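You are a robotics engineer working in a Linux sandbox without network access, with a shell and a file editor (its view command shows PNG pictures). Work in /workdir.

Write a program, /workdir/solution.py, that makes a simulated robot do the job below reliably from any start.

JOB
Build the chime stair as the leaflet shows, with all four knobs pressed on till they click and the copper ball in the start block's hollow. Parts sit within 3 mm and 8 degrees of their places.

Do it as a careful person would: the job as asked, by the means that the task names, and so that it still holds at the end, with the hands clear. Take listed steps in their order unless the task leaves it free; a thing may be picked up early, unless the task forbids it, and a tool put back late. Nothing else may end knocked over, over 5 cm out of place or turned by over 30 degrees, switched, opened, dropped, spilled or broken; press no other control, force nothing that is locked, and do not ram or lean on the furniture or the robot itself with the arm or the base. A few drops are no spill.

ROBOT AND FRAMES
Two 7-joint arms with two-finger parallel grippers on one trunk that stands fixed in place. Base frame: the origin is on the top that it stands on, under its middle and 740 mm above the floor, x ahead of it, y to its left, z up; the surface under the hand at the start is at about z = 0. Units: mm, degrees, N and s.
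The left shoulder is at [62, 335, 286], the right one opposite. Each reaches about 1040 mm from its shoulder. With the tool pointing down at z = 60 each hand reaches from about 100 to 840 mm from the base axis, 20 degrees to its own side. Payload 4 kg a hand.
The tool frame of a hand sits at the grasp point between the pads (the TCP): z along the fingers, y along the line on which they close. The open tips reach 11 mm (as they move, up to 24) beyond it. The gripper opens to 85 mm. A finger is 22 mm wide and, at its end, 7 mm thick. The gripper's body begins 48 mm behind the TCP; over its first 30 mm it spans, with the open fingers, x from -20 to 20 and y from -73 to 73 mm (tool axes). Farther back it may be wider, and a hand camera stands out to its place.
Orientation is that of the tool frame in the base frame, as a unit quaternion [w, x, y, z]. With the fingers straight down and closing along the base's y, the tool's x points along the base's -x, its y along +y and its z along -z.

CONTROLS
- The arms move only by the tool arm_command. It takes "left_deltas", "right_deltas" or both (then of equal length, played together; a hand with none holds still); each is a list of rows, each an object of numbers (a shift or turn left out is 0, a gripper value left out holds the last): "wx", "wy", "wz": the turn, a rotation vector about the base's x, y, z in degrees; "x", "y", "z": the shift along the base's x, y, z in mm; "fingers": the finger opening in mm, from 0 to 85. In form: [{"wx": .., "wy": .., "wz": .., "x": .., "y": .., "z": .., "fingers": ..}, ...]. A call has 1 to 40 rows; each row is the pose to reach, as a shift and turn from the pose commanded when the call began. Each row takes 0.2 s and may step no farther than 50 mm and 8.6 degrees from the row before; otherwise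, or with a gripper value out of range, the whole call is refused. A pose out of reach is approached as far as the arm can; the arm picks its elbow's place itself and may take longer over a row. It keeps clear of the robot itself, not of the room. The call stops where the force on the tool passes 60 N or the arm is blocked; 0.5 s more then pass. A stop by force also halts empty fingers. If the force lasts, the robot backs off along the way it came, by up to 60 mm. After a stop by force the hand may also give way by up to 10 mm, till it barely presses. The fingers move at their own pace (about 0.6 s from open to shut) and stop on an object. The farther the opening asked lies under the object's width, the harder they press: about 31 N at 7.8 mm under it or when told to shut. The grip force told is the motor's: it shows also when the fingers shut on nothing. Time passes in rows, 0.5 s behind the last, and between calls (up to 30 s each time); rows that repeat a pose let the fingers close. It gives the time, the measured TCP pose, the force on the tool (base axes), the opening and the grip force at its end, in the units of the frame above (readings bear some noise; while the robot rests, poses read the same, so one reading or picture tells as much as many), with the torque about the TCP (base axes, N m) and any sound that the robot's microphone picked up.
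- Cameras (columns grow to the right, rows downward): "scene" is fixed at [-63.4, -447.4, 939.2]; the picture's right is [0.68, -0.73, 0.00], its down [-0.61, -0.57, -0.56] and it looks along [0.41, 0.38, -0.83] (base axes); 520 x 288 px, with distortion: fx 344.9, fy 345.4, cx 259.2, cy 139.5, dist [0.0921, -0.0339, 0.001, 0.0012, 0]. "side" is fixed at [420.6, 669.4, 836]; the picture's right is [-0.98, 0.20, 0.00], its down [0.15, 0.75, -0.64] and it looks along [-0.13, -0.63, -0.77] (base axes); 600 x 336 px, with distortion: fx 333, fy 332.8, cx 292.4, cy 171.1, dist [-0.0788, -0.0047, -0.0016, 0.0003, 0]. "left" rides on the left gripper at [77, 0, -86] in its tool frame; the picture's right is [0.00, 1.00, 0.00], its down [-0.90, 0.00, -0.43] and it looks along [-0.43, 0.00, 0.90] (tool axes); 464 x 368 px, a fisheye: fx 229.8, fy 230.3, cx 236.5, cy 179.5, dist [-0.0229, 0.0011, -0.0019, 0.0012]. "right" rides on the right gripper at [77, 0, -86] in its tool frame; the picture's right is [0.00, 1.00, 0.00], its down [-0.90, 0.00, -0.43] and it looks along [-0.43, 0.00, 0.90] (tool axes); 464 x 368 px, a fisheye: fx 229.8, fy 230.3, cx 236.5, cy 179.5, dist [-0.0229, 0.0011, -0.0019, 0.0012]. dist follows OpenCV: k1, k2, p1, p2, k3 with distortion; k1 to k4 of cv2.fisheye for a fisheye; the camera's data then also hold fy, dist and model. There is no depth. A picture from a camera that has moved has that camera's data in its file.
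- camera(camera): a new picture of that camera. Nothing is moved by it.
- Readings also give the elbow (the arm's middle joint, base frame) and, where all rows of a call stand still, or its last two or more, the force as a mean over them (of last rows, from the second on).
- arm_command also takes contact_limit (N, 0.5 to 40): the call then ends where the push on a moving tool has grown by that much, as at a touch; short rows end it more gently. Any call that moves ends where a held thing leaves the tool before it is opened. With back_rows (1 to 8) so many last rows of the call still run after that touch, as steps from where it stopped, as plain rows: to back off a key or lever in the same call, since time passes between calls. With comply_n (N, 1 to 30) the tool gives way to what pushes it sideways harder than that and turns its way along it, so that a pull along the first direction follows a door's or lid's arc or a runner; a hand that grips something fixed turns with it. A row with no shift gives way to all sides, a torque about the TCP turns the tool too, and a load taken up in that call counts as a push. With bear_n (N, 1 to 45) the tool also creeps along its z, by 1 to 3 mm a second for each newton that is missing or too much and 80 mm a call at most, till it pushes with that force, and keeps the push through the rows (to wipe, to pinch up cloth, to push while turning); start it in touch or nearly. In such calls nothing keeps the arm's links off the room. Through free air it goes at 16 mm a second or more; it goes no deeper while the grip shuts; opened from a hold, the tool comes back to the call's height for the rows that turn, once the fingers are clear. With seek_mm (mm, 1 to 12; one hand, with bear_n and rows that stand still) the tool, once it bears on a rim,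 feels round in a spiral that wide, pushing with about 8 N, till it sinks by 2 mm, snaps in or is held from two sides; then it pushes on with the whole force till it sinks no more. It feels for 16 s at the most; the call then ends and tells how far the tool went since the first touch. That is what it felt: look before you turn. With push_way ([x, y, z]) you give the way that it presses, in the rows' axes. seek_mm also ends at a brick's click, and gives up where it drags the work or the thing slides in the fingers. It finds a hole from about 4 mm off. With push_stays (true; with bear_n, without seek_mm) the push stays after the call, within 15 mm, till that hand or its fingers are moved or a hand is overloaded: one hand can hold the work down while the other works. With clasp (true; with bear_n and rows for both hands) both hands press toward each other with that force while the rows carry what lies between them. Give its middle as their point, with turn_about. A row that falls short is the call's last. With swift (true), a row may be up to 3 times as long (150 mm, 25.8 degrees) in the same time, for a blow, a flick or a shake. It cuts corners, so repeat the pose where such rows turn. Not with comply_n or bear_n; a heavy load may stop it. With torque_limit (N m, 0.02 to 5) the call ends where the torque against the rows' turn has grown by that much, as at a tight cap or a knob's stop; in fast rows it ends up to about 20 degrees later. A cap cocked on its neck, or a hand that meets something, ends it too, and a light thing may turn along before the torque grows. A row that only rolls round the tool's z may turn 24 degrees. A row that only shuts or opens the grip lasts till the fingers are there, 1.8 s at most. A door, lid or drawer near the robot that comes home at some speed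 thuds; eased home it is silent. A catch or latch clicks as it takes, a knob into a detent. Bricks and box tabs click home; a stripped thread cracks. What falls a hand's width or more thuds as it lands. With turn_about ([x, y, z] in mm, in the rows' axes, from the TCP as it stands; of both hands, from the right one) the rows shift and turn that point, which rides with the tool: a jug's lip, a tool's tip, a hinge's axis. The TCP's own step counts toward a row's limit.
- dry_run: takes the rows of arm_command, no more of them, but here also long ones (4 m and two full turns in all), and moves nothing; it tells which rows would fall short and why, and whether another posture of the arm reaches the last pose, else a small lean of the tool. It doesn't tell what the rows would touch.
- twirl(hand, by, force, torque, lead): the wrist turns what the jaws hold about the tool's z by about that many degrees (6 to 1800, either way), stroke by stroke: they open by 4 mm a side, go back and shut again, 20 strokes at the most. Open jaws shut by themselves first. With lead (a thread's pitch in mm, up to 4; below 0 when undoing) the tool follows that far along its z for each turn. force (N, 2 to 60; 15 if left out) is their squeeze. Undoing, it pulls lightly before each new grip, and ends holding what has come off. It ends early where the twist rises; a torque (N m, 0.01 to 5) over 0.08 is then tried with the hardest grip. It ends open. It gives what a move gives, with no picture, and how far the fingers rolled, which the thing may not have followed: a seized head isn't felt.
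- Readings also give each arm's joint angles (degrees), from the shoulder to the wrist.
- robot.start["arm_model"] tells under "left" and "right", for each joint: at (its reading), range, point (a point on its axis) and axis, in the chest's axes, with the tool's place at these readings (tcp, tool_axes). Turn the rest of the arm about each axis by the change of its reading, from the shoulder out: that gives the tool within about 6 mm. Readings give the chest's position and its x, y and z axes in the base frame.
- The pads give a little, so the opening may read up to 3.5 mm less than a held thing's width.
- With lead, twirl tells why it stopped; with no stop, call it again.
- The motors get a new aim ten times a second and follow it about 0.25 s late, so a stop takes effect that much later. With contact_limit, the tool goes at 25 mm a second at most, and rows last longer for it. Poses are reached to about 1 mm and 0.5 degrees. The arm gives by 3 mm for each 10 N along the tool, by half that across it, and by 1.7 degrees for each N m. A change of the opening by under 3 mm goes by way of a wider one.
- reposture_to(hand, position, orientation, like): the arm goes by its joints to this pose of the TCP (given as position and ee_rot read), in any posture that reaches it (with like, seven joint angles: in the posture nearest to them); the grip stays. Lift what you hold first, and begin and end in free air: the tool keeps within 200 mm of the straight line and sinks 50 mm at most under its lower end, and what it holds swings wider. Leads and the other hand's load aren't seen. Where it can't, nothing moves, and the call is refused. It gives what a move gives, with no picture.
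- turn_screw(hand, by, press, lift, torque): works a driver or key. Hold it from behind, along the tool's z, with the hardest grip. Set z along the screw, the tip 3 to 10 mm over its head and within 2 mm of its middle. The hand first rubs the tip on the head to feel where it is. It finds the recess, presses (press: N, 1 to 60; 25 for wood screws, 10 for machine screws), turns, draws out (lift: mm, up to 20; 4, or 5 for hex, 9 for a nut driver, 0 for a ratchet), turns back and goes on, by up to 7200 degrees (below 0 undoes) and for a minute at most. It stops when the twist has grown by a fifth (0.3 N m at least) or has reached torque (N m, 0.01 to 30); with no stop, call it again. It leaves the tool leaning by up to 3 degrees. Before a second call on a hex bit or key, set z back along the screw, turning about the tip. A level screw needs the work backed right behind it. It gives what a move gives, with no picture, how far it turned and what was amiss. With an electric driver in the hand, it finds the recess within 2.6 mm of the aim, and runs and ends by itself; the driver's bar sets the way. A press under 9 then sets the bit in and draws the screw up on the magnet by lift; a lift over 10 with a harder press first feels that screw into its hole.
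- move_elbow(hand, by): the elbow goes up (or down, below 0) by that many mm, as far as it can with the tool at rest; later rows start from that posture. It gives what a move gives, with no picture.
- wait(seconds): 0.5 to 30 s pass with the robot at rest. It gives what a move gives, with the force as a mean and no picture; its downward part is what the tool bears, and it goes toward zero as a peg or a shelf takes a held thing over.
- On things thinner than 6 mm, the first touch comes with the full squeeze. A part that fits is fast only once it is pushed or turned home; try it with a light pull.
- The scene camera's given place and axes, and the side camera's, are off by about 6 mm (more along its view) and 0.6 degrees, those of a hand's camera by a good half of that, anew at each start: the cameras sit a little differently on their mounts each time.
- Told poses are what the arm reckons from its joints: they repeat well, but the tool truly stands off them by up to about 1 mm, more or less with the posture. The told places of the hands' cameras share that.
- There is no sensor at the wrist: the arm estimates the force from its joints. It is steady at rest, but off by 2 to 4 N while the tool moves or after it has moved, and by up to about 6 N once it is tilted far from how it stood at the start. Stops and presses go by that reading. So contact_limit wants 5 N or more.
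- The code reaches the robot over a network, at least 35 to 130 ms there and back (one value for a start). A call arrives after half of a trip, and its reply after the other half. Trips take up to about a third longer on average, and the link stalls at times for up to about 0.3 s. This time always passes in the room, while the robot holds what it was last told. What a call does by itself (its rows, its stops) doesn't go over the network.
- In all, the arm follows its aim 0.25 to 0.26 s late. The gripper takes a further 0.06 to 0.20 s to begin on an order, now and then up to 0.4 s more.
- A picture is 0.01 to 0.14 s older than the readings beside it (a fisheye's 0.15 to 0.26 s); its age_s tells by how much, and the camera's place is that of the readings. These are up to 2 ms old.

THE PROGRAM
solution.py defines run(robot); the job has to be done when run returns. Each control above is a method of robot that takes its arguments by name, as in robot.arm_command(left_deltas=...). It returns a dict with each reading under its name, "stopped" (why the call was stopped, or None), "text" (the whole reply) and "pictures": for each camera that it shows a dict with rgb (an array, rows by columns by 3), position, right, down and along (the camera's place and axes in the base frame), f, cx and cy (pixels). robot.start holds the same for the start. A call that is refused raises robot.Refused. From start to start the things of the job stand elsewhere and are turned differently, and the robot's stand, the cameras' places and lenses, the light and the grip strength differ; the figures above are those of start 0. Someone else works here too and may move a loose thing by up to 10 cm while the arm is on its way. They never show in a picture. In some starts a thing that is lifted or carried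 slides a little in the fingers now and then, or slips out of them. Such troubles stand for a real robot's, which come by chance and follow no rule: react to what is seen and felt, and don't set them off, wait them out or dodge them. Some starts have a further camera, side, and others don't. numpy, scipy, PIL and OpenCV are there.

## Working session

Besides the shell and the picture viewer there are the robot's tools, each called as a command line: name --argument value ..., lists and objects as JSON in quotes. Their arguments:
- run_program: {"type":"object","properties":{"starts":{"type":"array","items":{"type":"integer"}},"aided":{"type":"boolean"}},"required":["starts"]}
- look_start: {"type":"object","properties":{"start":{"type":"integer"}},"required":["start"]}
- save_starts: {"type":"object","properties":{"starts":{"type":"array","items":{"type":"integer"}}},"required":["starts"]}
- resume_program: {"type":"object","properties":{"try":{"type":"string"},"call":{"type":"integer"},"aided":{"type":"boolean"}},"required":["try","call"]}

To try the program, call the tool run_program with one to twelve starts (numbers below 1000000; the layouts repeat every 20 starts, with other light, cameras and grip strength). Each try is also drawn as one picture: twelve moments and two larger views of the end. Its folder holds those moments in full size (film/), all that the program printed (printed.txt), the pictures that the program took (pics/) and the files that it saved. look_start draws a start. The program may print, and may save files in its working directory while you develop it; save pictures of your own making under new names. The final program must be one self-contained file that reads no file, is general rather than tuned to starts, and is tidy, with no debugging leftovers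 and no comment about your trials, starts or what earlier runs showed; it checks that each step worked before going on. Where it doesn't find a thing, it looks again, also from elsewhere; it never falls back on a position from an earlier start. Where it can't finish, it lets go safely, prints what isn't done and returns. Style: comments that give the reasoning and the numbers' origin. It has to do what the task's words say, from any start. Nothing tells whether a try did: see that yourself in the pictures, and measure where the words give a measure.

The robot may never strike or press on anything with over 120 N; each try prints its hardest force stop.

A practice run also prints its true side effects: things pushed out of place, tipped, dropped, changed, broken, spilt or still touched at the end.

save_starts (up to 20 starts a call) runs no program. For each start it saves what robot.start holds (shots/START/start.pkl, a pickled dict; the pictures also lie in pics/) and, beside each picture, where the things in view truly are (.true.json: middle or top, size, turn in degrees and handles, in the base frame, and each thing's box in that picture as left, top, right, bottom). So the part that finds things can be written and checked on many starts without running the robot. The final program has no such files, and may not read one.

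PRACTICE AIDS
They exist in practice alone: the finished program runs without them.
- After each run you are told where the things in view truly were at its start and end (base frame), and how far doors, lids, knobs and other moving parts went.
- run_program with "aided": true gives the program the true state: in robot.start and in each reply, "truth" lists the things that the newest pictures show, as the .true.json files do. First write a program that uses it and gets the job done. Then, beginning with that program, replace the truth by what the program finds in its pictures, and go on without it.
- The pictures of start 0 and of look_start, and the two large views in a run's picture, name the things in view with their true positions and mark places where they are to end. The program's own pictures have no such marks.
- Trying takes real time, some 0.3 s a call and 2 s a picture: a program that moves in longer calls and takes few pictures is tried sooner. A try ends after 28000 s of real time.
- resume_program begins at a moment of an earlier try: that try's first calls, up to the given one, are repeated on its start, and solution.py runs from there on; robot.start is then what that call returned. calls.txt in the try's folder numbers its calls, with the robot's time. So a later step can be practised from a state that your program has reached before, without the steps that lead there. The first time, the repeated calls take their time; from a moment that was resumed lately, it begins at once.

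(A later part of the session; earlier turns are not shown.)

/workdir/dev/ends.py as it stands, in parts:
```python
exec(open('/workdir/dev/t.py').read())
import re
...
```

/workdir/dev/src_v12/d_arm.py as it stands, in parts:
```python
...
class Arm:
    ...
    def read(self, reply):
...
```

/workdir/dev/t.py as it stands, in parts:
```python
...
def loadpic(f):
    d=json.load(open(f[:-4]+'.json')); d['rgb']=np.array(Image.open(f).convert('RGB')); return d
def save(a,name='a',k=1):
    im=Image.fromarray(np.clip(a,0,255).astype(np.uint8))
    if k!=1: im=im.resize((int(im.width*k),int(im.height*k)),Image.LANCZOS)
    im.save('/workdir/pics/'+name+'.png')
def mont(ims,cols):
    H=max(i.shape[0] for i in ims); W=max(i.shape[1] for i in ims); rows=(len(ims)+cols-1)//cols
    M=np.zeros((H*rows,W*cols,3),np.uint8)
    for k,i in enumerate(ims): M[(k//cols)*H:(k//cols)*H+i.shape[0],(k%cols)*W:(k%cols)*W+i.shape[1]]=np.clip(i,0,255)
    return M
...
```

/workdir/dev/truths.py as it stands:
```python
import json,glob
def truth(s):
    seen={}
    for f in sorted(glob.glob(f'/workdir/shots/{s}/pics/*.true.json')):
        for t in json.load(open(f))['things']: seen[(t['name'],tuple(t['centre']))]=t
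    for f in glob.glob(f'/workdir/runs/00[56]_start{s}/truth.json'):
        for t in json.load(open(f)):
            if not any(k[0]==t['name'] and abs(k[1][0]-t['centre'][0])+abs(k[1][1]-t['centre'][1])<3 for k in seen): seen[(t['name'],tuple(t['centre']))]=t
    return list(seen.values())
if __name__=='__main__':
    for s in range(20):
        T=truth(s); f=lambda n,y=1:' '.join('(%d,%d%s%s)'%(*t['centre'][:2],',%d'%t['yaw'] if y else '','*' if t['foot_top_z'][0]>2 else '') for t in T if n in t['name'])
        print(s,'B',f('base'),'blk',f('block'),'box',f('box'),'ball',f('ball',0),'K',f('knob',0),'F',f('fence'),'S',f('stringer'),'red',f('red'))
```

View /workdir/runs/021_start123/film.png

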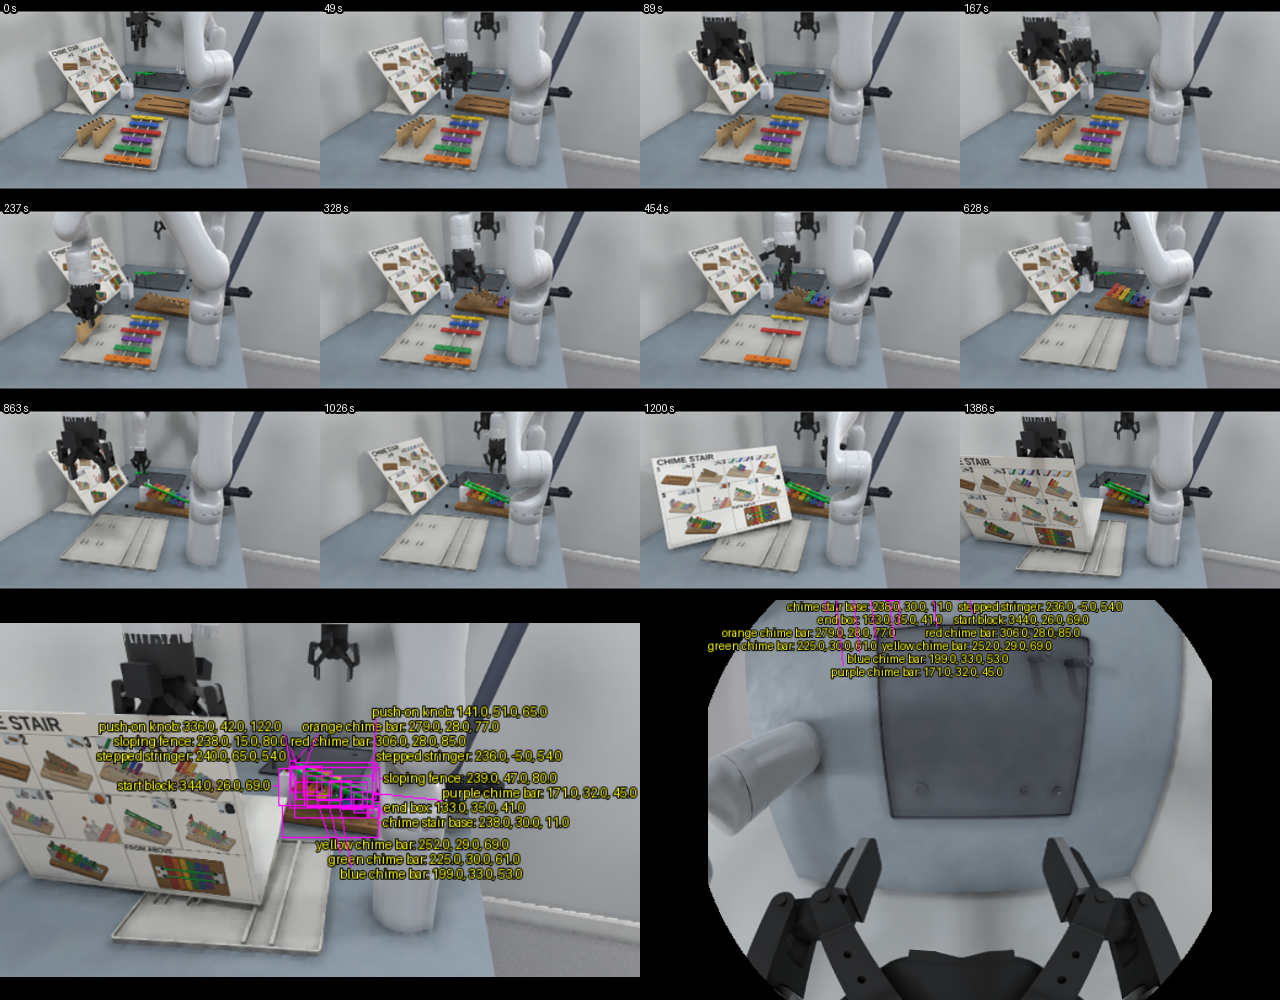

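```bash
cd /workdir && cat runs/021_start123/calls.txt | awk '$2>1000 && $2<1220' | tr '\n' ';' | cut -c1-5000; echo; ls runs/021_start123/pics | grep png | tail -70 | tr '\n' ' '; ls runs/021_start123/film; cat dev/t.py | head -60
```

```text
538 1007.3 s arm_command;539 1008.8 s arm_command;540 1016.7 s reposture_to;541 1018.3 s arm_command;542 1022.0 s reposture_to;543 1025.6 s reposture_to;544 1026.7 s wait;545 1026.8 s camera;546 1031.9 s arm_command;547 1033.0 s wait;548 1033.1 s camera;549 1034.2 s arm_command;550 1036.4 s arm_command;551 1037.8 s arm_command;552 1039.4 s arm_command;553 1041.1 s arm_command;554 1042.3 s reposture_to;555 1043.5 s reposture_to;556 1044.8 s reposture_to;557 1046.2 s reposture_to;558 1047.4 s reposture_to;559 1048.6 s reposture_to;560 1049.8 s wait;561 1049.9 s camera;562 1051.5 s arm_command;563 1052.6 s wait;564 1052.7 s camera;565 1053.9 s arm_command;566 1054.9 s arm_command;567 1056.0 s arm_command;568 1059.0 s arm_command;569 1060.8 s arm_command;570 1062.6 s arm_command;571 1067.9 s arm_command;572 1071.5 s reposture_to;573 1075.1 s reposture_to;574 1076.6 s arm_command;575 1081.9 s reposture_to;576 1083.0 s wait;577 1083.1 s camera;578 1088.2 s arm_command;579 1089.3 s wait;580 1089.4 s camera;581 1090.5 s arm_command;582 1092.7 s arm_command;583 1093.9 s arm_command;584 1095.5 s arm_command;585 1096.7 s arm_command;586 1097.8 s reposture_to;587 1099.1 s reposture_to;588 1100.2 s reposture_to;589 1101.6 s reposture_to;590 1102.7 s reposture_to;591 1103.9 s reposture_to;592 1105.0 s wait;593 1105.4 s camera;594 1107.2 s arm_command;595 1108.3 s wait;596 1108.4 s camera;597 1109.6 s arm_command;598 1110.6 s arm_command;599 1111.7 s arm_command;600 1112.7 s arm_command;601 1113.7 s arm_command;602 1115.7 s arm_command;603 1116.8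 s wait;604 1116.9 s camera;605 1118.2 s arm_command;606 1119.2 s arm_command;607 1120.2 s arm_command;608 1121.2 s arm_command;609 1124.1 s arm_command;610 1126.1 s arm_command;611 1127.2 s wait;612 1127.3 s camera;613 1128.5 s arm_command;614 1129.5 s arm_command;615 1130.5 s arm_command;616 1131.6 s arm_command;617 1132.6 s arm_command;618 1134.5 s arm_command;619 1135.7 s wait;620 1135.8 s camera;621 1137.0 s arm_command;622 1138.2 s arm_command;623 1139.2 s arm_command;624 1140.2 s arm_command;625 1141.2 s arm_command;626 1143.1 s arm_command;627 1144.2 s wait;628 1144.3 s camera;629 1145.6 s arm_command;630 1146.6 s arm_command;631 1147.6 s arm_command;632 1148.6 s arm_command;633 1149.7 s arm_command;634 1152.7 s arm_command;635 1154.5 s arm_command;636 1156.1 s arm_command;637 1158.0 s arm_command;638 1183.6 s arm_command;639 1186.5 s reposture_to;640 1189.4 s reposture_to;641 1191.0 s arm_command;642 1195.1 s reposture_to;643 1198.7 s reposture_to;644 1199.8 s wait;645 1199.9 s camera;646 1205.0 s arm_command;647 1206.1 s wait;648 1206.2 s camera;649 1207.3 s arm_command;650 1209.7 s arm_command;651 1210.9 s arm_command;652 1212.5 s arm_command;653 1214.2 s arm_command;654 1216.8 s reposture_to;655 1219.3 s reposture_to;

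264_left.png 269_left.png 272_left.png 283_left.png 287_left.png 296_left.png 302_left.png 305_left.png 320_left.png 324_left.png 336_left.png 340_left.png 344_left.png 355_left.png 358_left.png 371_left.png 375_left.png 378_left.png 388_left.png 391_left.png 399_left.png 408_right.png 411_right.png 429_right.png 432_right.png 442_right.png 449_right.png 452_right.png 465_right.png 468_right.png 475_right.png 478_right.png 481_right.png 497_right.png 500_right.png 513_right.png 517_right.png 520_right.png 536_right.png 539_right.png 551_right.png 557_right.png 560_right.png 564_right.png 567_right.png 594_left.png 597_left.png 610_left.png 613_left.png 627_right.png 630_right.png 643_right.png 646_right.png 654_right.png 662_right.png 670_right.png 679_right.png 697_left.png 700_left.png 713_left.png 716_left.png 729_left.png 733_left.png 741_right.png 745_right.png 748_right.png 766_right.png 769_right.png 782_right.png 785_right.png 00_0s.png
01_49s.png
02_89s.png
03_167s.png
04_237s.png
05_328s.png
06_454s.png
07_628s.png
08_863s.png
09_1026s.png
10_1200s.png
11_1386s.png
import sys,glob,json,time,pickle; sys.path.insert(0,'/workdir/dev')
for f in sorted(glob.glob('/workdir/src/[a-y]_*.py')): exec(compile(open(f).read(),f,'exec'))
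CONFIG={}
from PIL import Image
from truths import truth
np.set_printoptions(suppress=True,linewidth=180,precision=2)
def loadpic(f):
    d=json.load(open(f[:-4]+'.json')); d['rgb']=np.array(Image.open(f).convert('RGB')); return d
def save(a,name='a',k=1):
    im=Image.fromarray(np.clip(a,0,255).astype(np.uint8))
    if k!=1: im=im.resize((int(im.width*k),int(im.height*k)),Image.LANCZOS)
    im.save('/workdir/pics/'+name+'.png')
def mont(ims,cols):
    H=max(i.shape[0] for i in ims); W=max(i.shape[1] for i in ims); rows=(len(ims)+cols-1)//cols
    M=np.zeros((H*rows,W*cols,3),np.uint8)
    for k,i in enumerate(ims): M[(k//cols)*H:(k//cols)*H+i.shape[0],(k%cols)*W:(k%cols)*W+i.shape[1]]=np.clip(i,0,255)
    return M
def toolpose(rep,side):
    q=rep[side+'_ee_rot']; T=np.eye(4); T[:3,:3]=Rotation.from_quat([*q[1:],q[0]]).as_matrix(); T[:3,3]=rep[side+'_position']; return T
def views(run,mounts=None,gap=85):
    import re,os
    fs=[f for f in sorted(glob.glob(f'/workdir/runs/{run}/pics/*.png')) if not f.split('/')[-1].startswith('000_') and f.endswith(('left.png','right.png'))]
    mounts=mounts or {s:Guess(np.eye(4),[4]*3+[.5]*3) for s in ('left','right')}; out=[]; P=[]
    if run[:3] in ('005','006'):
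        num=lambda t:np.array([float(x) for x in t.split()])
        for l in open(f'/workdir/runs/{run}/log.txt'):
            m=re.match(r'(.) (post|to \[(.*?)\]) err \[(.*?)\]',l)
            if m: P.append((num(m[3]) if m[3] else np.array([370,230 if m[1]=='l' else -230,260]))+num(m[4]))
        P=[P[k] for k in [0,1,2,3,4,5,6,8,10,11,12,13,15]]
    for i,f in enumerate(fs):
        p=loadpic(f); s=f.split('_')[-1][:-4]; A=np.array([p['right'],p['down'],p['along']]).T
        v=View(p,P[i] if P else p['position']-A@CAMERA[:3,:3].T@CAMERA[:3,3],mounts[s],gap); v.side=s; v.file=f; out.append(v)
    return out
def calviews(s):
    cal=pickle.load(open('/workdir/dev/cal.pkl','rb'))[s]
    return views(SURVEY[s] if s else '003_start0',{k:Guess(cal[i],[.3]*3+[.05]*3) for i,k in enumerate(('left','right'))}),cal
def rgb_of(v): return np.sqrt(v.light*255).round().astype(np.uint8)
def overlay(v,placed,k=3,pad=12,reach=1.5,others=(),crop=True,mask=False):
    pts=[]
    for i,(sh,T) in enumerate(placed):
        P,n,o,w=v.find_edges(sh,T,Solids([*others,*placed[:i],*placed[i+1:]]),reach); pts+=list(zip(v.project(P),o,w))
    uv=np.array([p[0] for p in pts]).reshape(-1,2)
    lo,hi=(np.clip(uv.min(0)-pad,0,[463,367]).astype(int),np.clip(uv.max(0)+pad,0,[464,368]).astype(int)) if crop and len(uv) else (np.array([0,0]),np.array([464,368]))
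    im=rgb_of(v)
    if mask: im[(cv2.morphologyEx(v.free,cv2.MORPH_GRADIENT,np.ones((2,2),np.uint8))>0)]=(255,255,0)
    if k<0: k=-k/max(hi-lo)
    im=cv2.resize(im[lo[1]:hi[1],lo[0]:hi[0]],None,fx=k,fy=k,interpolation=cv2.INTER_CUBIC)
    for p,o,w in pts: cv2.circle(im,tuple(np.round((p-lo+.5)*k-.5).astype(int).tolist()),1,(0,0,255) if w<.25 else (0,255,255) if abs(o)<.7 else (255,0,0),-1)
    return im
def grid(v,T,u0,u1,v0,v1,k=6,tick=10):
    u,w=np.meshgrid(np.arange(u0,u1,1/k),np.arange(v1,v0,-1/k)); im=v.sample(rgb_of(v),v.project(apply(T,np.dstack([u,w,0*u]))),cv2.INTER_CUBIC); ov=im.copy()
    for a in range(int(np.ceil(u0/tick))*tick,int(u1)+1,tick): cv2.line(ov,(int((a-u0)*k),0),(int((a-u0)*k),9999),(0,255,255)); cv2.putText(im,str(a),(int((a-u0)*k)+1,10),0,.35,(255,0,0))
    for a in range(int(np.ceil(v0/tick))*tick,int(v1)+1,tick): cv2.line(ov,(0,int((v1-a)*k)),(9999,int((v1-a)*k)),(0,255,255)); cv2.putText(im,str(a),(1,int((v1-a)*k)-2),0,.35,(255,0,0))
    return (im*.8+ov*.2).astype(np.uint8)
SURVEY={int(r.split('start')[1]):r.split('/')[-1] for r in glob.glob('/workdir/runs/00[56]_*')}
def rv(run,n):
    d=pickle.load(open(f'/workdir/runs/{run}/view_{n:03d}.pkl','rb')); v=View(d['picture'],d['tcp'],Guess(d['mount'],[.3]*3+[.05]*3),d['gap']); v.side=d['side']; v.number=n; return v
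def rshown(run,n):
    d=pickle.load(open(f'/workdir/runs/{run}/shown_{n:03d}.pkl','rb')); out=[]
    for key in ('placed','others'):
```

View /workdir/pics/a.png

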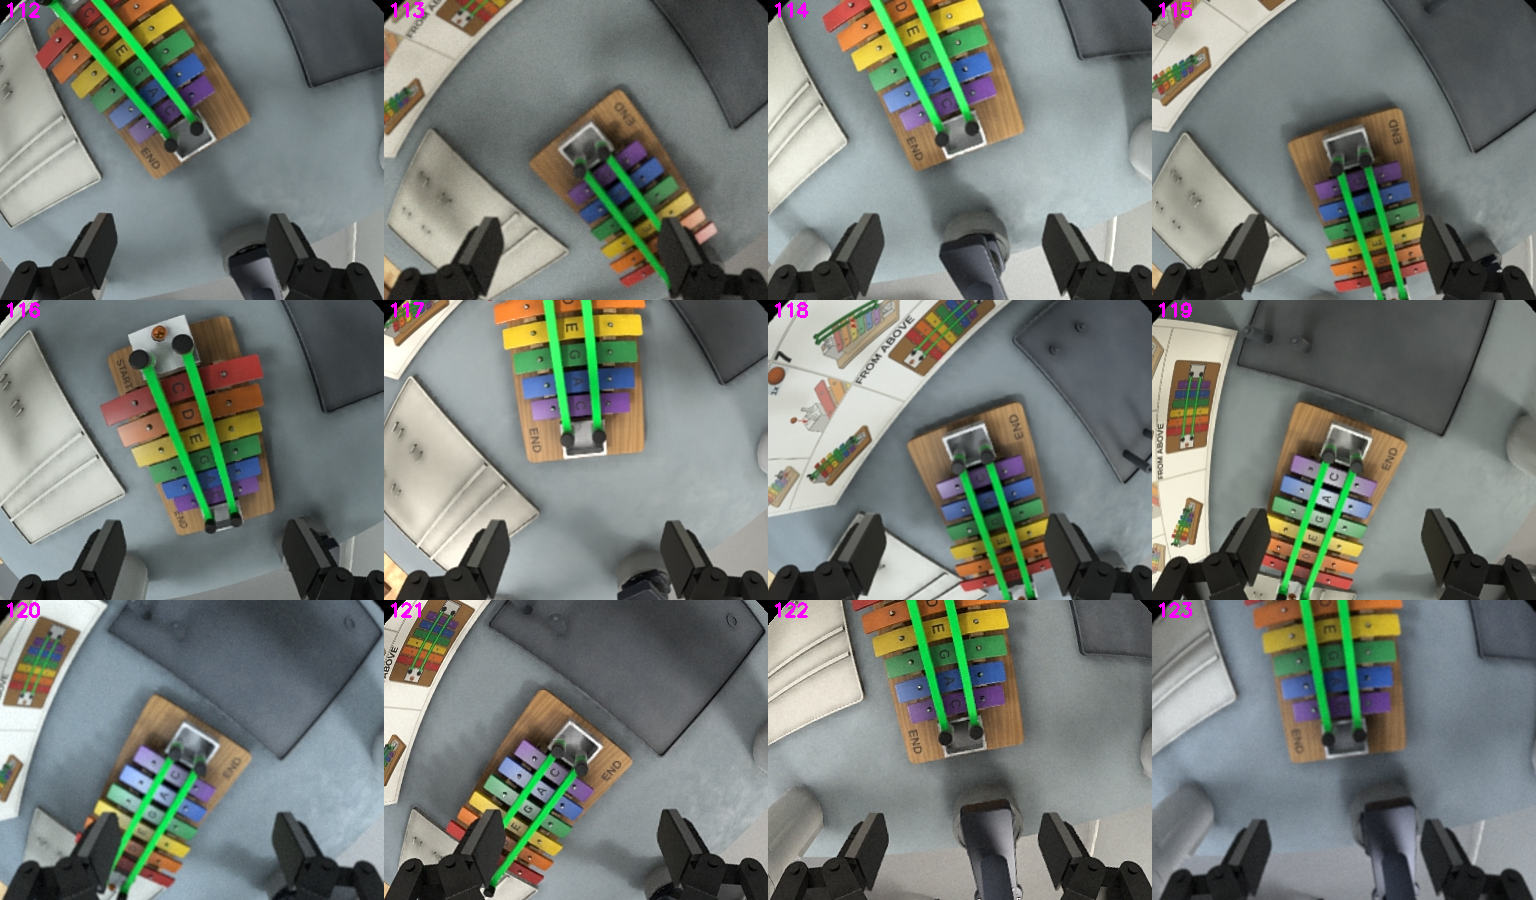

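```bash
cd /workdir && wc -l src/* && cat src/i_job.py
```

```text
   106 src/a_frames.py
   460 src/b_shapes.py
   286 src/c_vision.py
   194 src/d_arm.py
   298 src/e_parts.py
   265 src/f_scene.py
   315 src/g_move.py
   219 src/h_plan.py
   351 src/i_job.py
    65 src/y_dev.py
  2559 total
# ---------------------------------------------------------------- the job

TRIES = 14              # for each part; each detour and each turning over counts as one

# The seats have half a mm to one of play. A part that stops on a rim is lifted and tried again,
# then beside that, chiefly along the camera's line of sight. Sliding it would drag the base.
AIMS = ((0, 0), (0, 0), (1.2, 0), (-1.2, 0), (0, 0.9), (0, -0.9), (2.4, 0), (-2.4, 0))


class Builder(Finder):

    # ---- taking a part

    @staticmethod
    def grasp(arm, part, goal, away, grip, put):
        """Come in against the direction `away` till the tool is at `goal`, and grip."""
        arm.move(pose(*(part.rise - 3) * away) @ goal)
        if not arm.descend(goal, step=3):
            arm.trim(goal[:3, 3], within=0.8)
        arm.fingers(grip.width - SQUEEZE)
        if not arm.holds(grip, slack=1.2):
            arm.fingers(grip.gap)
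            part.sure = False
            raise Trouble('the grip missed')
        # The pads centre it and turn it square; along them it stays where it was. A round part
        # is from now on thought of as turned to suit the grip with which it is put in place.
        x, _, z, _, wy, _ = numbers(inv(arm.T) @ goal)
        miss, waist = pose(x, 0, z, wy=wy), part.waist * Z
        part.held = miss @ inv(put.T)
        part.held[:3, 3] += apply(miss @ inv(grip.T), waist) - apply(part.held, waist)
        part.T, part.grip, part.taken, part.views, arm.load = None, put, part.held, [], part

    def take(self, arm, part, grip, put):
        part.takes.append((arm, grip, part.T))
        self.travel(arm, backed(part.T @ grip.T, part.rise + 40), grip.gap)
        self.scene.sight(part, arm.look(), thorough=True)
        arm.descend(backed(part.T @ grip.T, part.rise))
        self.scene.sight(part, arm.look())
        goal = part.T @ grip.T
        part.takes[-1] = (arm, grip, part.T)
        if arm.room_to_grip(goal, grip, self.obstacles(arm, part)) < 0.3:
            raise Trouble('the fingers have no room')
        self.grasp(arm, part, goal, way_up(goal), grip, put)
        arm.glide(16 * Z, step=4)
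        if arm.T[2, 3] < goal[2, 3] + 8:    # the arm gives that much under a pull of 27 N
            arm.let_go(way_up(goal))
            part.T = goal @ inv(grip.T)
            self.scene.forget(part)
            raise Trouble('it would not come up')

    def drag(self, arm, part, press, place):
        """The rubber tips hold a part better than the table does. It has to be found anew."""
        self.travel(arm, backed(part.T @ press.T, 60), 50)
        self.scene.sight(part, arm.look())
        goal, shift = part.T @ press.T, (place - part.T)[:3, 3] * (X + Y)
        part.T, part.last_seen, part.strayed = None, place, True
        arm.move(backed(goal, 12), fingers=0, step=8, contact_limit=10)
        arm.move(raised(goal, -6), step=1.2, contact_limit=6)
        arm.glide(shift, step=5, bear_n=6, push_way=[0, 0, -1])
        arm.glide(40 * way_up(goal), step=10)

    def hand_over(self, giver, meeting, grip):
        """The other hand measures the part, which may have slid down, and takes it with `grip`."""
        scene, taker, part = self.scene, self.other(giver), giver.load
        self.travel(giver, meeting @ inv(part.held))
        T, views = giver.T @ part.held, []
        start = T @ grip.T @ pose(z=-REACH_IN)
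        self.travel(taker, start, grip.gap)
        others = scene.everything() + [(hand_shape(round(giver.gap)), giver.T)]
        try:
            for back in (REACH_IN, part.rise + 10):
                taker.descend(T @ grip.T @ pose(z=-back))
                views.append(taker.look())
                starts = [pose(*slid * giver.T[:3, 2]) @ T for slid in (0, 6, 12)]
                share, found = max((scene.refit(part.shape, guess, views, others, IN_HAND)
                                    for guess in starts), key=by_first)
                note('in hand', round(share, 2), numbers(inv(T) @ found))  #DBG
                shown(views[-1], [(part.shape, found)], others)  #DBG
                if share < SEEN:
                    raise Trouble('the other hand does not see it')
                T = found
            self.grasp(taker, part, T @ grip.T, -(T @ grip.T)[:3, 2], grip, grip)
        except Trouble:
            taker.move(start)
            raise
        giver.let_go(-giver.T[:3, 2])
        return taker

    def set_down(self, arm, place, grip):
        """Lower the held part till it or a finger tip touches, and let go."""
        part, goal = arm.load, place @ grip.T
        goal[:3, 3] += apply(place, part.waist * Z) - apply(goal @ part.held, part.waist * Z)
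        self.travel(arm, goal)
        arm.move(raised(goal, 16), step=5, contact_limit=10)
        arm.trim(raised(goal, 16)[:3, 3], within=0.6)
        arm.move(raised(goal, -2), step=1.2, contact_limit=7)
        part.T = part.last_seen = pose(*(arm.T - goal)[:2, 3]) @ place
        part.sure = not part.strayed
        arm.let_go(way_up(goal))

    # ---- building a part in

    def find_stair(self, view, part, T):
        """The stair's pose as the arm has to reckon it in this posture; `part` is at T."""
        scene, stair = self.scene, self.scene.stair(part)
        others = scene.around() + [(part.shape, T)]
        work = Guess(scene.base, WORK)
        best = (*fit([view], [(stair, work)], others), work.T)
        note('stair', round(best[0], 2), work.strayed())  #DBG
        if best[0] < SEEN:                  # the base lies loose, and may have been shifted
            for T in view.sweep(base_shape(), scene.base[:2, 3], 120, 0):
                share, T = scene.refit(stair, T, [view], others, WORK, True)
                note('stair elsewhere', round(share, 2), numbers(inv(scene.base) @ T))  #DBG
                best = max(best, (share - 0.1, T), key=by_first)
        if best[0] < 0.3:
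            raise Trouble('the stair was lost from sight')
        before, scene.base = scene.base, levelled(best[1], 0)
        if apart(scene.base, before) > 8 or turned(scene.base, before) > 4:
            raise Trouble('the stair has been moved')
        return best[1]

    def line_up(self, arm):
        """Measure the held part and the stair in one picture. Gives the pose of the part's seat.
        One picture hardly shows the part's distance, so it is taken to sit as it was gripped,
        unless it matches clearly better after sliding down or swinging between the fingers."""
        scene, part, view = self.scene, arm.load, arm.look()
        work = self.find_stair(view, part, view.tool @ part.held)
        others = scene.around() + [(scene.stair(), work)]
        T = view.tool @ part.taken
        pads = pose(*apply(view.tool, (tip_reach(arm.gap) - 8) * Z), wz=heading(view.tool))
        turns = not isinstance(part, Round)

        def trial(slid, swung, spread):
            start = raised(pads @ pose(wy=swung) @ inv(pads) @ T, -slid)
            spread = np.multiply(spread, [1] * 3 + [1 if turns else 0.1] * 3)
            guess = Guess(start, spread, inv(T) @ pads)
            share, = fit([view], [(part.shape, guess)], others, reaches=(6, 4, 2.5, 1.5, 1.5))
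            return share - slid / 500, guess.T

        def slides(swings):
            return [trial(slid, swung, (0.1 + slid / 20, 0.5, 2, 0.3, 2, 0.3))
                    for slid in range(0, 25, 4) for swung in swings]

        # The freer fit gains up to 0.1 from glare alone; a slide of 3 mm gains 0.2.
        share, found = trial(0, 0, (0.5, 0.5, 0.4, 0.3, 0.4, 0.3))
        trials = [(share + (0.13 if turns else 0.05), found), *slides([0])]
        if turns and max(trials, key=by_first)[0] < SURE:
            trials += slides((-14, -7, 7, 14))
        share, found = max(trials, key=by_first)
        note('line_up', round(share, 2), 'load', numbers(inv(pads) @ found @ inv(T) @ pads), 'off', numbers(inv(work @ part.target()) @ found))  #DBG
        shown(view, [(scene.stair(), work), (part.shape, found)], scene.around())  #DBG
        part.held = inv(view.tool) @ found
        return work @ part.target()

    def insert(self, arm, shift):
        """Bring the held part down into its seat, aiming off by `shift` along the tool's level
        axes. Tells whether it went in."""
        part = arm.load
        seat = self.line_up(arm)
        above = pose(*apply(pose(wz=heading(arm.T)), [*shift, part.lead + 2])) @ seat
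        arm.move(above @ inv(part.held))
        arm.trim(above[:3, 3], part.held[:3, 3])

        def height():
            return (arm.T @ part.held)[2, 3] - seat[2, 3]

        # Where the fingers have no room at the seat they stop short; else it is pushed home.
        drop = height() + 2
        if part.grip.short:
            drop = min(drop, arm.T[2, 3] - (seat @ part.grip.T)[2, 3] - part.grip.short)
        end = max(0, height() - drop)
        note('aligned', numbers(inv(seat) @ arm.T @ part.held), 'end', round(end, 1))  #DBG
        arm.glide(-drop * Z, step=1.2, contact_limit=7)
        note('descended', numbers(inv(seat) @ arm.T @ part.held))  #DBG
        if not isinstance(part, Knob):
            # With one end on a rim it stops half as high as with both. The height is good to 2 mm.
            return height() < end + np.clip((part.lead - end) / 2, 1.5, 2 + np.abs(shift).max())
        if not arm.clicked and height() < part.lead - 2:
            arm.glide(-(height() + 6) * Z, step=1.2, contact_limit=25)
        return arm.clicked

    def build_in(self, arm):
        scene, part = self.scene, arm.load
        seat = scene.base @ part.target()
        self.travel(arm, raised(seat, part.lead + 20) @ inv(part.held))
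        arm.descend(raised(self.line_up(arm), part.lead + 6) @ inv(part.held))
        if not any(self.insert(arm, shift) for shift in AIMS):
            part.strayed = True             # it may not be the way round that it seemed
            raise Trouble('it would not go in')
        try:
            part.seat = part.target()
            arm.let_go(Z)
            if not self.inspect(arm, part):
                raise Trouble('it is not seated')
        except Trouble:
            part.seat, part.last_seen, part.strayed = None, seat, True
            raise

    def press(self, arm, part, seat):
        """Press a part home with the closed fingers. Tells by how much it stands too high."""
        skin, solids = hand_shape(0).skin, Solids([(part.shape, seat)])
        goal = arm.T.copy()
        goal[:3, 3] += apply(seat, part.crown) + 15 * Z - apply(arm.T, tip_reach(0) * Z)
        while solids.clearance(apply(goal, skin), 1) > 0.1:
            goal = raised(goal, -0.2)
        if not arm.move(raised(goal, 14), fingers=0, step=5, contact_limit=10):
            arm.glide(-17 * Z, step=1.2, contact_limit=7)
        height = arm.T[2, 3] - goal[2, 3]
        note('felt', arm.T[:3, 3] - goal[:3, 3], arm.force)  #DBG
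        arm.glide(55 * Z, step=12, fingers=part.grip.gap)
        return height

    def looks_seated(self, part, view):
        """See whether a part is in its place, and just where: the next ones go by that."""
        scene, target = self.scene, part.target()
        work = self.find_stair(view, part, scene.base @ target)
        # What has been pressed is known to be down; the others may stand with one end on a rim.
        guess = Guess(work @ target, (1, 1, 0.3, 0.1, 0.1, 1) if part.crown else (1, 1, 2, 1, 2, 1))
        share, = fit([view], [(part.shape, guess)], scene.around() + [(scene.stair(part), work)])
        note('inspect', part.name, round(share, 2), guess.strayed())  #DBG
        shown(view, [(scene.stair(part), work), (part.shape, guess.T)], scene.around())  #DBG
        miss = apply(guess.T, part.shape.skin) - apply(work @ target, part.shape.skin)
        # It can't sink through its seat: where it seems too low, the stair seems too near.
        if share < 0.4 or max(np.abs(miss[:, :2]).max(), miss[:, 2].max()) > 2.5:
            return False
        part.seat = levelled(inv(work) @ guess.T, target[2, 3])
        return True

    def inspect(self, arm, part):
        """A knob has proved itself by its click. In doubt, look again from elsewhere."""
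        if isinstance(part, Knob):
            return True
        seat = self.scene.base @ part.seat
        if part.crown is not None and abs(self.press(arm, part, seat)) > 2:
            return False
        return (self.looks_seated(part, arm.look())
                or any(self.looks_seated(part, view) for view in self.view_from(*seat[:2, 3])))

    # ---- the whole

    def put_back(self):
        """A part that is still held goes back to where it was taken from. One that has changed
        hands goes to a free place, or else to where it was at first."""
        for arm in self.arms:
            if part := arm.load:
                taker, grip, place = part.takes[-1]
                if taker is not arm:
                    grip = part.grip
                    place = next(Planner(self, part).landings(arm, grip, 0), part.takes[0][2])
                self.set_down(arm, place, grip)

    def rolled_home(self, part):
        """A ball that slips out over the start block may come to rest in its hollow."""
        seat = self.scene.base @ part.target()
        if isinstance(part, Ball) and part.T is None and apart(part.last_seen, seat) < 60:
            return any(self.looks_seated(part, view) for view in self.view_from(*seat[:2, 3]))
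        return False

    def doubt(self, *places):
        """What is in the way may have been moved or measured wrongly: have it looked at again."""
        for part, T in itertools.product(self.scene.parts, places):
            part.sure = part.sure and (part.T is None or apart(part.T, T) > 130)

    def advance(self, part):
        """Make the next move with a part."""
        self.put_back()
        if part.strayed and self.rolled_home(part):
            return
        self.make_sure(part)
        try:
            _, arm, take, put, place, meeting = Planner(self, part).plan()
        except Trouble:
            self.doubt(part.T, self.scene.base @ part.target())
            raise
        note('plan', part.name, arm.side, round(_, 1), numbers(take.T), take.tag, *([] if meeting is None else ['meeting', numbers(meeting)]), None if place is None else numbers(place), *(['DRAG', (place - part.T)[:2, 3]] if put is None else []))  #DBG
        if put is None:
            self.drag(arm, part, take, place)
            return
        try:
            self.take(arm, part, take, put if meeting is None else take)
        except Blocked:
            self.doubt(arm.T)
            raise
        if meeting is not None:
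            arm = self.hand_over(arm, meeting, put)
        if place is None:
            self.build_in(arm)
        else:
            self.set_down(arm, place, take)

    def install(self, part):
        for _ in range(TRIES):
            try:
                self.advance(part)
            except Trouble as trouble:
                print(f'The {part.name}: {trouble}.')
                note('TROUBLE', part.name, trouble)  #DBG
            if part.seat is not None:
                return
        raise Hopeless(f'the {part.name} could not be built in')

    def review(self):
        """A later step may have shaken an earlier part: look from over each end and the middle.
        The bars hide the stringers. Only the ball can be put back with the fences on."""
        scene = self.scene
        missed = [part for part in scene.parts if not isinstance(part, Stringer)]
        for x in (-115, 115, 0):
            for view in self.view_from(*apply(scene.base, x * X)[:2]) if missed else []:
                missed = [part for part in missed if not self.looks_seated(part, view)]
        for part in missed:
            part.seat, part.last_seen, part.strayed = None, scene.base @ part.seat, True
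        if scene.ball in missed:
            self.install(scene.ball)

    def build(self):
        self.survey()
        for part in self.scene.parts:
            if part.seat is not None: continue  #DBG
            checkpoint(self, part)  #DBG
            self.install(part)
        self.review()

    def lay_down(self):
        """The last resort for a part that can't be put back: straight down till it touches."""
        for arm in self.arms:
            if arm.load:
                arm.glide(-arm.T[2, 3] * Z, step=5, contact_limit=7)
                arm.let_go(Z)

    def finish(self):
        for step in (self.put_back, self.lay_down,
                     lambda: self.park(self.left), lambda: self.park(self.right)):
            try:
                step()
            except Trouble as trouble:
                print(f'While clearing the hands: {trouble}.')
        missing = [part.name for part in self.scene.parts if part.seat is None]
        print('Not in place: ' + ', '.join(missing) if missing else 'The chime stair is built.')


def run(robot):
    builder = Builder(robot)
    try:
        builder.build()
    except Exception as error:              # whatever it is, the hands must let go and get clear
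        print(f'Stopping: {error}.')
        if isinstance(error, Enough): raise  #DBG
        note(traceback.format_exc())  #DBG
    builder.finish()
```

```bash
cd /workdir && cat > /tmp/v.py <<'E'
exec(open('/workdir/dev/t.py').read())
d='/workdir/runs/021_start123/pics/'
ims=[]
for n in ['399_left','594_left','597_left','610_left','613_left','697_left','700_left','713_left','716_left','729_left','733_left','785_right']:
    p=loadpic(d+n+'.png'); im=p['rgb'].copy(); cv2.putText(im,n+' %s'%np.round(p['position']),(4,16),0,.5,(255,0,255),2); ims.append(im); print(n,p['position'],p.get('time_s'),p['along'],p['down'])
save(mont(ims,4),k=.85)
E
python3 /tmp/v.py; cat src/g_move.py
```

```text
399_left [420.2, 23.6, 232.4] None [-0.4327, 0.0091, -0.9015] [-0.9011, 0.028, 0.4327]
594_left [264.7, -165.5, 237.6] None [-0.2112, 0.3751, -0.9026] [-0.4502, 0.7824, 0.4305]
597_left [266.2, -164.2, 134.6] None [-0.2229, 0.372, -0.9011] [-0.4534, 0.7787, 0.4336]
610_left [395.5, -8.5, 253.8] None [-0.3339, 0.2817, -0.8995] [-0.6871, 0.5806, 0.437]
613_left [396.5, -7.8, 239.9] None [-0.339, 0.2754, -0.8996] [-0.6973, 0.5683, 0.4368]
697_left [114.0, -176.8, 236.0] None [0.3302, -0.2777, -0.9021] [0.6925, -0.5781, 0.4315]
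700_left [114.4, -176.5, 135.5] None [0.3275, -0.2792, -0.9027] [0.6876, -0.5849, 0.4303]
713_left [221.2, 45.6, 196.8] None [-0.4306, 0.0167, -0.9023] [-0.9015, 0.0405, 0.431]
716_left [220.4, 46.3, 185.1] None [-0.4247, 0.0222, -0.905] [-0.9047, 0.0281, 0.4251]
729_left [491.8, 54.7, 257.0] None [-0.402, 0.1493, -0.9034] [-0.8503, 0.3053, 0.4288]
733_left [492.5, 55.4, 137.7] None [-0.4094, 0.1474, -0.9004] [-0.8468, 0.3059, 0.4351]
785_right [199.0, 22.3, 296.2] None [-0.4212, 0.0735, -0.904] [-0.8909, 0.1534, 0.4276]
# ---------------------------------------------------------------- moving about

CRUISE = 140.0          # an empty hand stays this high: the finished stair stands 127 tall
HEADROOM = 20.0         # under what is carried; it may slide down in the fingers by half of that


class Mover:
    """Moves the arms over the table. One waits aside while the other works."""

    def __init__(self, robot):
        self.scene = Scene()
        self.left, self.right = self.arms = Arm(robot, 'left'), Arm(robot, 'right')

    def other(self, arm):
        return self.right if arm is self.left else self.left

    def parking(self, arm):
        """Out of the other arm's way, and with a view of its own tray."""
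        if arm is self.left:
            return downward(370, max(self.scene.base[1, 3] + 380, 400), 260, -90)
        return downward(330, min(self.scene.base[1, 3] - 360, -330), 260, 90)

    def obstacles(self, arm, without=None, now=False):
        """What an arm has to keep clear of: right now, or once the other one is parked."""
        other = self.other(arm)
        if other.parked or not now:
            body = other.body(self.parking(other), idle_hand_shape())
        else:
            body = other.body(other.T, hand_shape(round(other.gap)))
            if other.load:
                body.append((other.load.shape, other.T @ other.load.held))
        return Solids(self.scene.everything(without) + body)

    def park(self, arm):
        if not arm.parked and not arm.load:
            self.cross(arm, self.parking(arm), 85)
            arm.parked = True

    def travel(self, arm, goal, gap=None):
        self.park(self.other(arm))
        arm.parked = False
        self.cross(arm, goal, gap)

    def cross(self, arm, goal, gap):
        """Up and across, to `goal` or as far over it as the things there ask. An empty hand
        takes the opening `gap` once it is up."""
        skin = hand_shape(round(max(arm.gap, gap or 0))).skin
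        if arm.load:
            skin = np.vstack([skin, apply(arm.load.held, arm.load.shape.skin)])
        start, *stops, end = self.route(arm, goal, skin)
        if start[2, 3] > arm.T[2, 3] + 2 and arm.move(start):
            raise Trouble('the hand caught on something')
        if gap is not None and abs(gap - arm.gap) > 2:
            arm.command(np.zeros((1, 6)), fingers=gap)
        for stop in stops:
            arm.swing(stop)
        if end[2, 3] < arm.T[2, 3] - 10 and arm.move(end):
            raise Trouble('the hand caught on something')

    def route(self, arm, goal, skin):
        """Poses from over the hand to over `goal`; it swings through all but the first and the
        last. The joints turn evenly, so the hand goes in an arc round the shoulder, or in two by
        way of a point beside it. A load may slip: it goes in short stretches, each no higher
        than it must be, and round the stair rather than over it."""
        relief, solids = Relief(self.scene.everything(), 16), self.obstacles(arm, now=True)
        least, stride = (HEADROOM, 70) if arm.load else (CRUISE, 400)

        def rise(T):
            points = apply(T, skin)
            return (np.maximum(relief.under(points) + HEADROOM, least) - points[:, 2]).max()

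        def track(joints, count):
            return [arm.links(q)[2] for a, b in zip(joints, joints[1:])
                    for q in np.linspace(a, b, count, endpoint=False)] + [arm.links(joints[-1])[2]]

        start, end = (raised(T, max(0, rise(T))) for T in (arm.T, goal))
        first, last = arm.posture(start), arm.posture(end)
        if last is None:
            raise Trouble('a place is out of reach')
        if first is None:                   # the arc can't be foretold, so go over everything
            start, end = (raised(T, max(0, CRUISE - apply(T, skin)[:, 2].min()))
                          for T in (start, end))
            return [start, end, end]
        middle, ways = arm.links((first + last) / 2)[2], []
        outward = pose(wz=bearing(middle[:3, 3] - arm.shoulder))
        for shift in itertools.product(range(-240, 241, 80), (-160, 0, 160), [0]):
            via = arm.posture(pose(*apply(outward, shift)) @ middle)
            if via is None or abs(via[6] - (first[6] + last[6]) / 2) > 90:
                continue
            poses = [start, *track([first, via, last], 12)[1:-1], end]
            places = np.array([T[:3, 3] for T in poses])
            needs = places[:, 2] + [0, *map(rise, poses[1:-1]), 0]
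            needs[[0, -1]] = [T[2, 3] + rise(T) for T in (start, end)]
            count = norm(np.diff(places[:, :2], axis=0), axis=1).sum() / stride
            count = 2 * math.ceil(count / 2) if any(shift) else math.ceil(count + 0.01)
            marks = np.linspace(0, 24, min(count, 12) + 1).round().astype(int)
            heights = [needs[a:b + 1].max() for a, b in zip([0, *marks], [*marks[1:], 24])]
            heights = np.maximum(heights, [start[2, 3], *[0] * (len(marks) - 2), end[2, 3]])
            stops = [raised(poses[k], z - places[k, 2]) for k, z in zip(marks, heights)]
            # Each mm of the way costs more the farther the load would fall, and on what.
            places[:, 2] = np.interp(range(25), marks, heights)
            places = np.vstack([start[:3, 3], places, end[:3, 3]])
            risk = places[1:, 2] + 600 * (relief.under(places[1:]) > 20) * bool(arm.load)
            ways.append((norm(np.diff(places, axis=0), axis=1) @ risk + 2000 * len(stops), stops))

        best = (math.inf, None)
        for cost, stops in sorted(ways, key=by_first):
            joints = [arm.posture(T) for T in stops]
            if cost < best[0] and all(q is not None for q in joints):
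                room = min(solids.clearance(apply(T, skin), 12)
                           for T in track(joints, 2 + 16 // len(stops))[1:-1])
                best = min(best, (cost + 1e5 * (12 - room), stops), key=by_first)
        if best[1] is None:
            raise Trouble('no way there was found')
        note('route', round(best[0]), [T[:3, 3].round().astype(int).tolist() for T in best[1]])  #DBG
        return best[1] + [end]

    def viewpoints(self, x, y, height):
        """The arms and poses for looking at a place from above, the handiest first."""
        for arm in self.arms if y > self.scene.base[1, 3] + 100 else self.arms[::-1]:
            solids = self.obstacles(arm)
            out = unit(np.array([x, y, 0]) - arm.shoulder * [1, 1, 0])
            inward = out * np.sign(400 - apart(pose(x, y), pose(*arm.shoulder)))
            for back, turn, aside in itertools.product(
                    (0, 60, 120), (-90, 90, -140, 140, 0), (0, -130, 130)):
                T = downward(x, y, height, bearing(out) - turn * arm.sign)
                T = pose(*back * inward) @ T @ pose(y=aside)
                if arm.room(T, 85, solids, 25) >= 25:
                    yield arm, T

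    def view_from(self, x, y, suits=lambda eye: True, height=210):
        """A picture from over a place, as a list of one view, or none if no hand gets there.
        `suits` tells which positions of the camera will do."""
        points = ((arm, T) for arm, T in self.viewpoints(x, y, height)
                  if suits((T @ CAMERA)[:3, 3]))
        for arm, T in itertools.islice(points, 3):
            with contextlib.suppress(Trouble):
                self.travel(arm, T, 85)
                return [arm.look()]
        return []


# ---------------------------------------------------------------- getting to know the table

class Finder(Mover):
    def survey(self):
        """Find the base and the room, calibrate both cameras on the base, find the parts."""
        scene = self.scene
        for arm in self.arms:
            arm.swing(downward(370, 230 * arm.sign, 260, -90 * arm.sign))
        views = {arm: [arm.look()] for arm in self.arms}
        first = views[self.left] + views[self.right]

        def landmark(name, shape, **where):
            found = scene.find(shape, first, 0, scene.fixtures, ROUGH, **where)
            if not found:
                self.left.swing(downward(330, 30, 280, 180))
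                found = scene.find(shape, [self.left.look()], 0, scene.fixtures, ROUGH, **where)
            if not found:
                raise Trouble(f'the {name} was not found')
            return levelled(found[0][1], 0)

        scene.base = landmark('base', base_shape(), centre=(300, 0))
        leaflet = leaflet_shape()
        scene.fixtures.append((leaflet, landmark('leaflet', leaflet, centre=(520, 50), yaws=(0,))))
        self.right.swing(self.parking(self.right))
        views[self.right].append(self.right.look())
        scene.corner = views[self.right][-1].table_corner()
        if scene.corner is None:
            self.right.swing(raised(self.parking(self.right), 100) @ pose(wz=30))
            scene.corner = self.right.look().table_corner()
            self.right.swing(self.parking(self.right))
        if scene.corner is None:
            raise Trouble("the table's corner was not found")
        scene.fixtures.append((walls_shape(), scene.corner))
        note('corner', scene.corner[:2, 3])  #DBG

        for arm in self.arms:
            views[arm] += self.calibrate(arm)
            self.park(arm)
        views[self.left].append(self.left.look())
        self.take_stock(views[self.left], views[self.right])

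    def calibrate(self, arm):
        """The camera sits up to 6 mm and 0.6 degrees off its told place. Seen from three
        sides, the base shows by how much. If they disagree, the base has been moved."""
        scene, shape = self.scene, base_shape()
        for _ in range(3):
            x, y = scene.base[:2, 3]
            out, views = bearing(scene.base[:3, 3] - arm.shoulder), []
            for turn in (-115, 0, 115):
                self.travel(arm, downward(x, y, 165, out + turn * arm.sign), 85)
                views.append(arm.look())
            base = Guess(scene.base, (10, 10, 0.01, 0.01, 0.01, 3))
            share, = fit(views, [(shape, base)], reaches=(12, 10, 8, 5, 3, 2, 1.5, 1.5),
                         calibrate=True)
            note('calibrated', share, numbers(arm.mount.T), numbers(base.T))  #DBG
            if share > 0.75:
                scene.base = base.T
                return views
            arm.mount.frame = arm.mount.prior
            for _, T in scene.find(shape, [arm.look()], 0, scene.fixtures, ROUGH)[:1]:
                scene.base = levelled(T, 0)
        raise Trouble('the cameras could not be calibrated on the base')

    def take_stock(self, left_views, right_views):
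        scene = self.scene
        views = left_views + right_views
        for part in scene.parts:
            if isinstance(part, (Stringer, Bar)) and part.T is None:
                if not scene.spot(part, [left_views[0], left_views[-1]]):
                    scene.spot(part, left_views[1:-1])
            if isinstance(part, Stringer) and part.T is not None:
                for bar in scene.parts:     # they lie the same way round, letters and all
                    if isinstance(bar, Bar):
                        bar.last_seen = part.T
        # The pale tray hardly shows against the table, but the stringers stand in clips on it.
        stringers = [p.T for p in scene.parts if isinstance(p, Stringer) and p.T is not None]
        if len(stringers) == 2:
            middle = pose(*sum(stringers)[:2, 3] / 2, wz=heading(stringers[0]))
            scene.trays.append((pale_tray_shape(), middle @ pose(0, -CLIPS)))
        tray = tray_shape()
        for _, T in scene.find(tray, right_views[:3], 0, scene.everything())[:1]:
            scene.trays.append((tray, levelled(T, 0)))
        for kind, pictures in ((Fence, right_views[:2]), (EndPiece, views), (Round, views)):
            for part in scene.parts:
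                if isinstance(part, kind) and part.T is None:
                    scene.spot(part, pictures)

    def make_sure(self, wanted):
        """Know where the wanted part lies, and all that are tall enough to be in the hand's way."""
        for part in self.scene.parts:
            needed = part.seat is None and (part is wanted or not isinstance(part, Round))
            for _ in range(6):
                if part.T is None and needed:
                    self.search(part)
                if part.T is not None and not part.sure:
                    self.look_over(part)
        if wanted.T is None:
            raise Trouble('only things that look like it were found')

    def look_over(self, part):
        """Look at a doubtful part from where nothing hides it, and forget it unless it shows."""
        scene, T = self.scene, part.T
        others = Solids(scene.everything(part))
        views = self.view_from(*apply(T, part.shape.middle)[:2],
                               lambda eye: not others.screen(part.shape, T, eye), 170)
        if not views or part.strayed and not self.examine(part, T, views[0]):
            scene.forget(part)
        elif not part.strayed:
            with contextlib.suppress(Trouble):
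                scene.sight(part, views[0], thorough=True)

    def search(self, part):
        """Go over the whole table, from where a part was last known outward. If one of its kind
        has fallen, or it isn't found standing, look for it in every attitude. Each round looks
        from between the places of the last one."""
        scene = self.scene
        part.strayed = any(twin.strayed for twin in scene.parts if twin.name == part.name)
        for shift, lenience in ((0, 0), (-95, 0.05), (0, 0.1)):
            # Many things look somewhat like a small part, so only a clear match will do for that.
            least = SURE - lenience if isinstance(part, Round) else SEEN
            ys = np.arange(scene.corner[1, 3] + 150, scene.base[1, 3] + 560, 190) - shift
            places = itertools.product(np.add((130, 330, 520), shift), ys)
            places = sorted(places, key=lambda place: apart(pose(*place), part.last_seen))
            for x, y in [part.last_seen[:2, 3] + shift / 2, *places]:
                for view in self.view_from(x, y):
                    if (self.track_down(part, view, least) if part.strayed
                            else scene.spot(part, [view], radius=240)):
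                        return
            part.strayed = True
            scene.ruled_out.clear()
        raise Hopeless(f'the {part.name} was not found')

    def track_down(self, part, view, least):
        """Follow up the two best glimpses of a fallen part, those near where it fell first."""
        scene, tried = self.scene, []
        glimpses = scene.glimpses(part, view.without(scene.everything()), view.tool[:2, 3], 240)
        glimpses.sort(key=lambda entry: min(apart(entry[1], part.last_seen), 300) / 2000 - entry[0])
        note('glimpses', [(round(s, 2), apply(T, part.shape.middle).round()) for s, T, _ in glimpses[:5]])  #DBG
        for share, hint, flat in glimpses:
            middle = pose(*apply(hint, part.shape.middle))
            if share > SEEN - 0.1 and len(tried) < 2 and all(apart(middle, T) > 30 for T in tried):
                if self.examine(part, hint, view, least):
                    return True
                tried.append(middle)
                scene.ruled_out.append((part.name, flat))
        return False

    def examine(self, part, hint, view, least=SEEN):
        """Locate a fallen part in this view and in one from another side: for a long part, from
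        across its length. If neither shows the face with its mark, or the opposite one, take a
        third that does. Tells whether it is there."""
        scene, shape = self.scene, part.shape
        others, middle = scene.everything(part), apply(hint, shape.middle)
        axis = unit(view.eye - middle) if shape.long is None else hint[:3, :3] @ shape.long
        views = [view] + self.view_from(
            *middle[:2], lambda eye: norm(np.cross(eye - view.eye, axis)) > 110)
        part.views = [view.without(others) for view in views]
        T = scene.locate(part, hint, least)
        if T is not None and part.faces:
            face = T @ part.faces[0]

            def shows_face(eye):
                return abs(unit(eye - face[:3, 3]) @ face[:3, 2]) > 0.42

            if not any(shows_face(view.eye) for view in views):
                views = self.view_from(*face[:2, 3], shows_face, 170)
                part.views += [view.without(others) for view in views]
                T = scene.locate(part, T)
        if T is not None:
            shown(part.views[-1], [(shape, T)], others)  #DBG
            part.T, part.last_seen, part.sure = T, T, True
        return T is not None
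```

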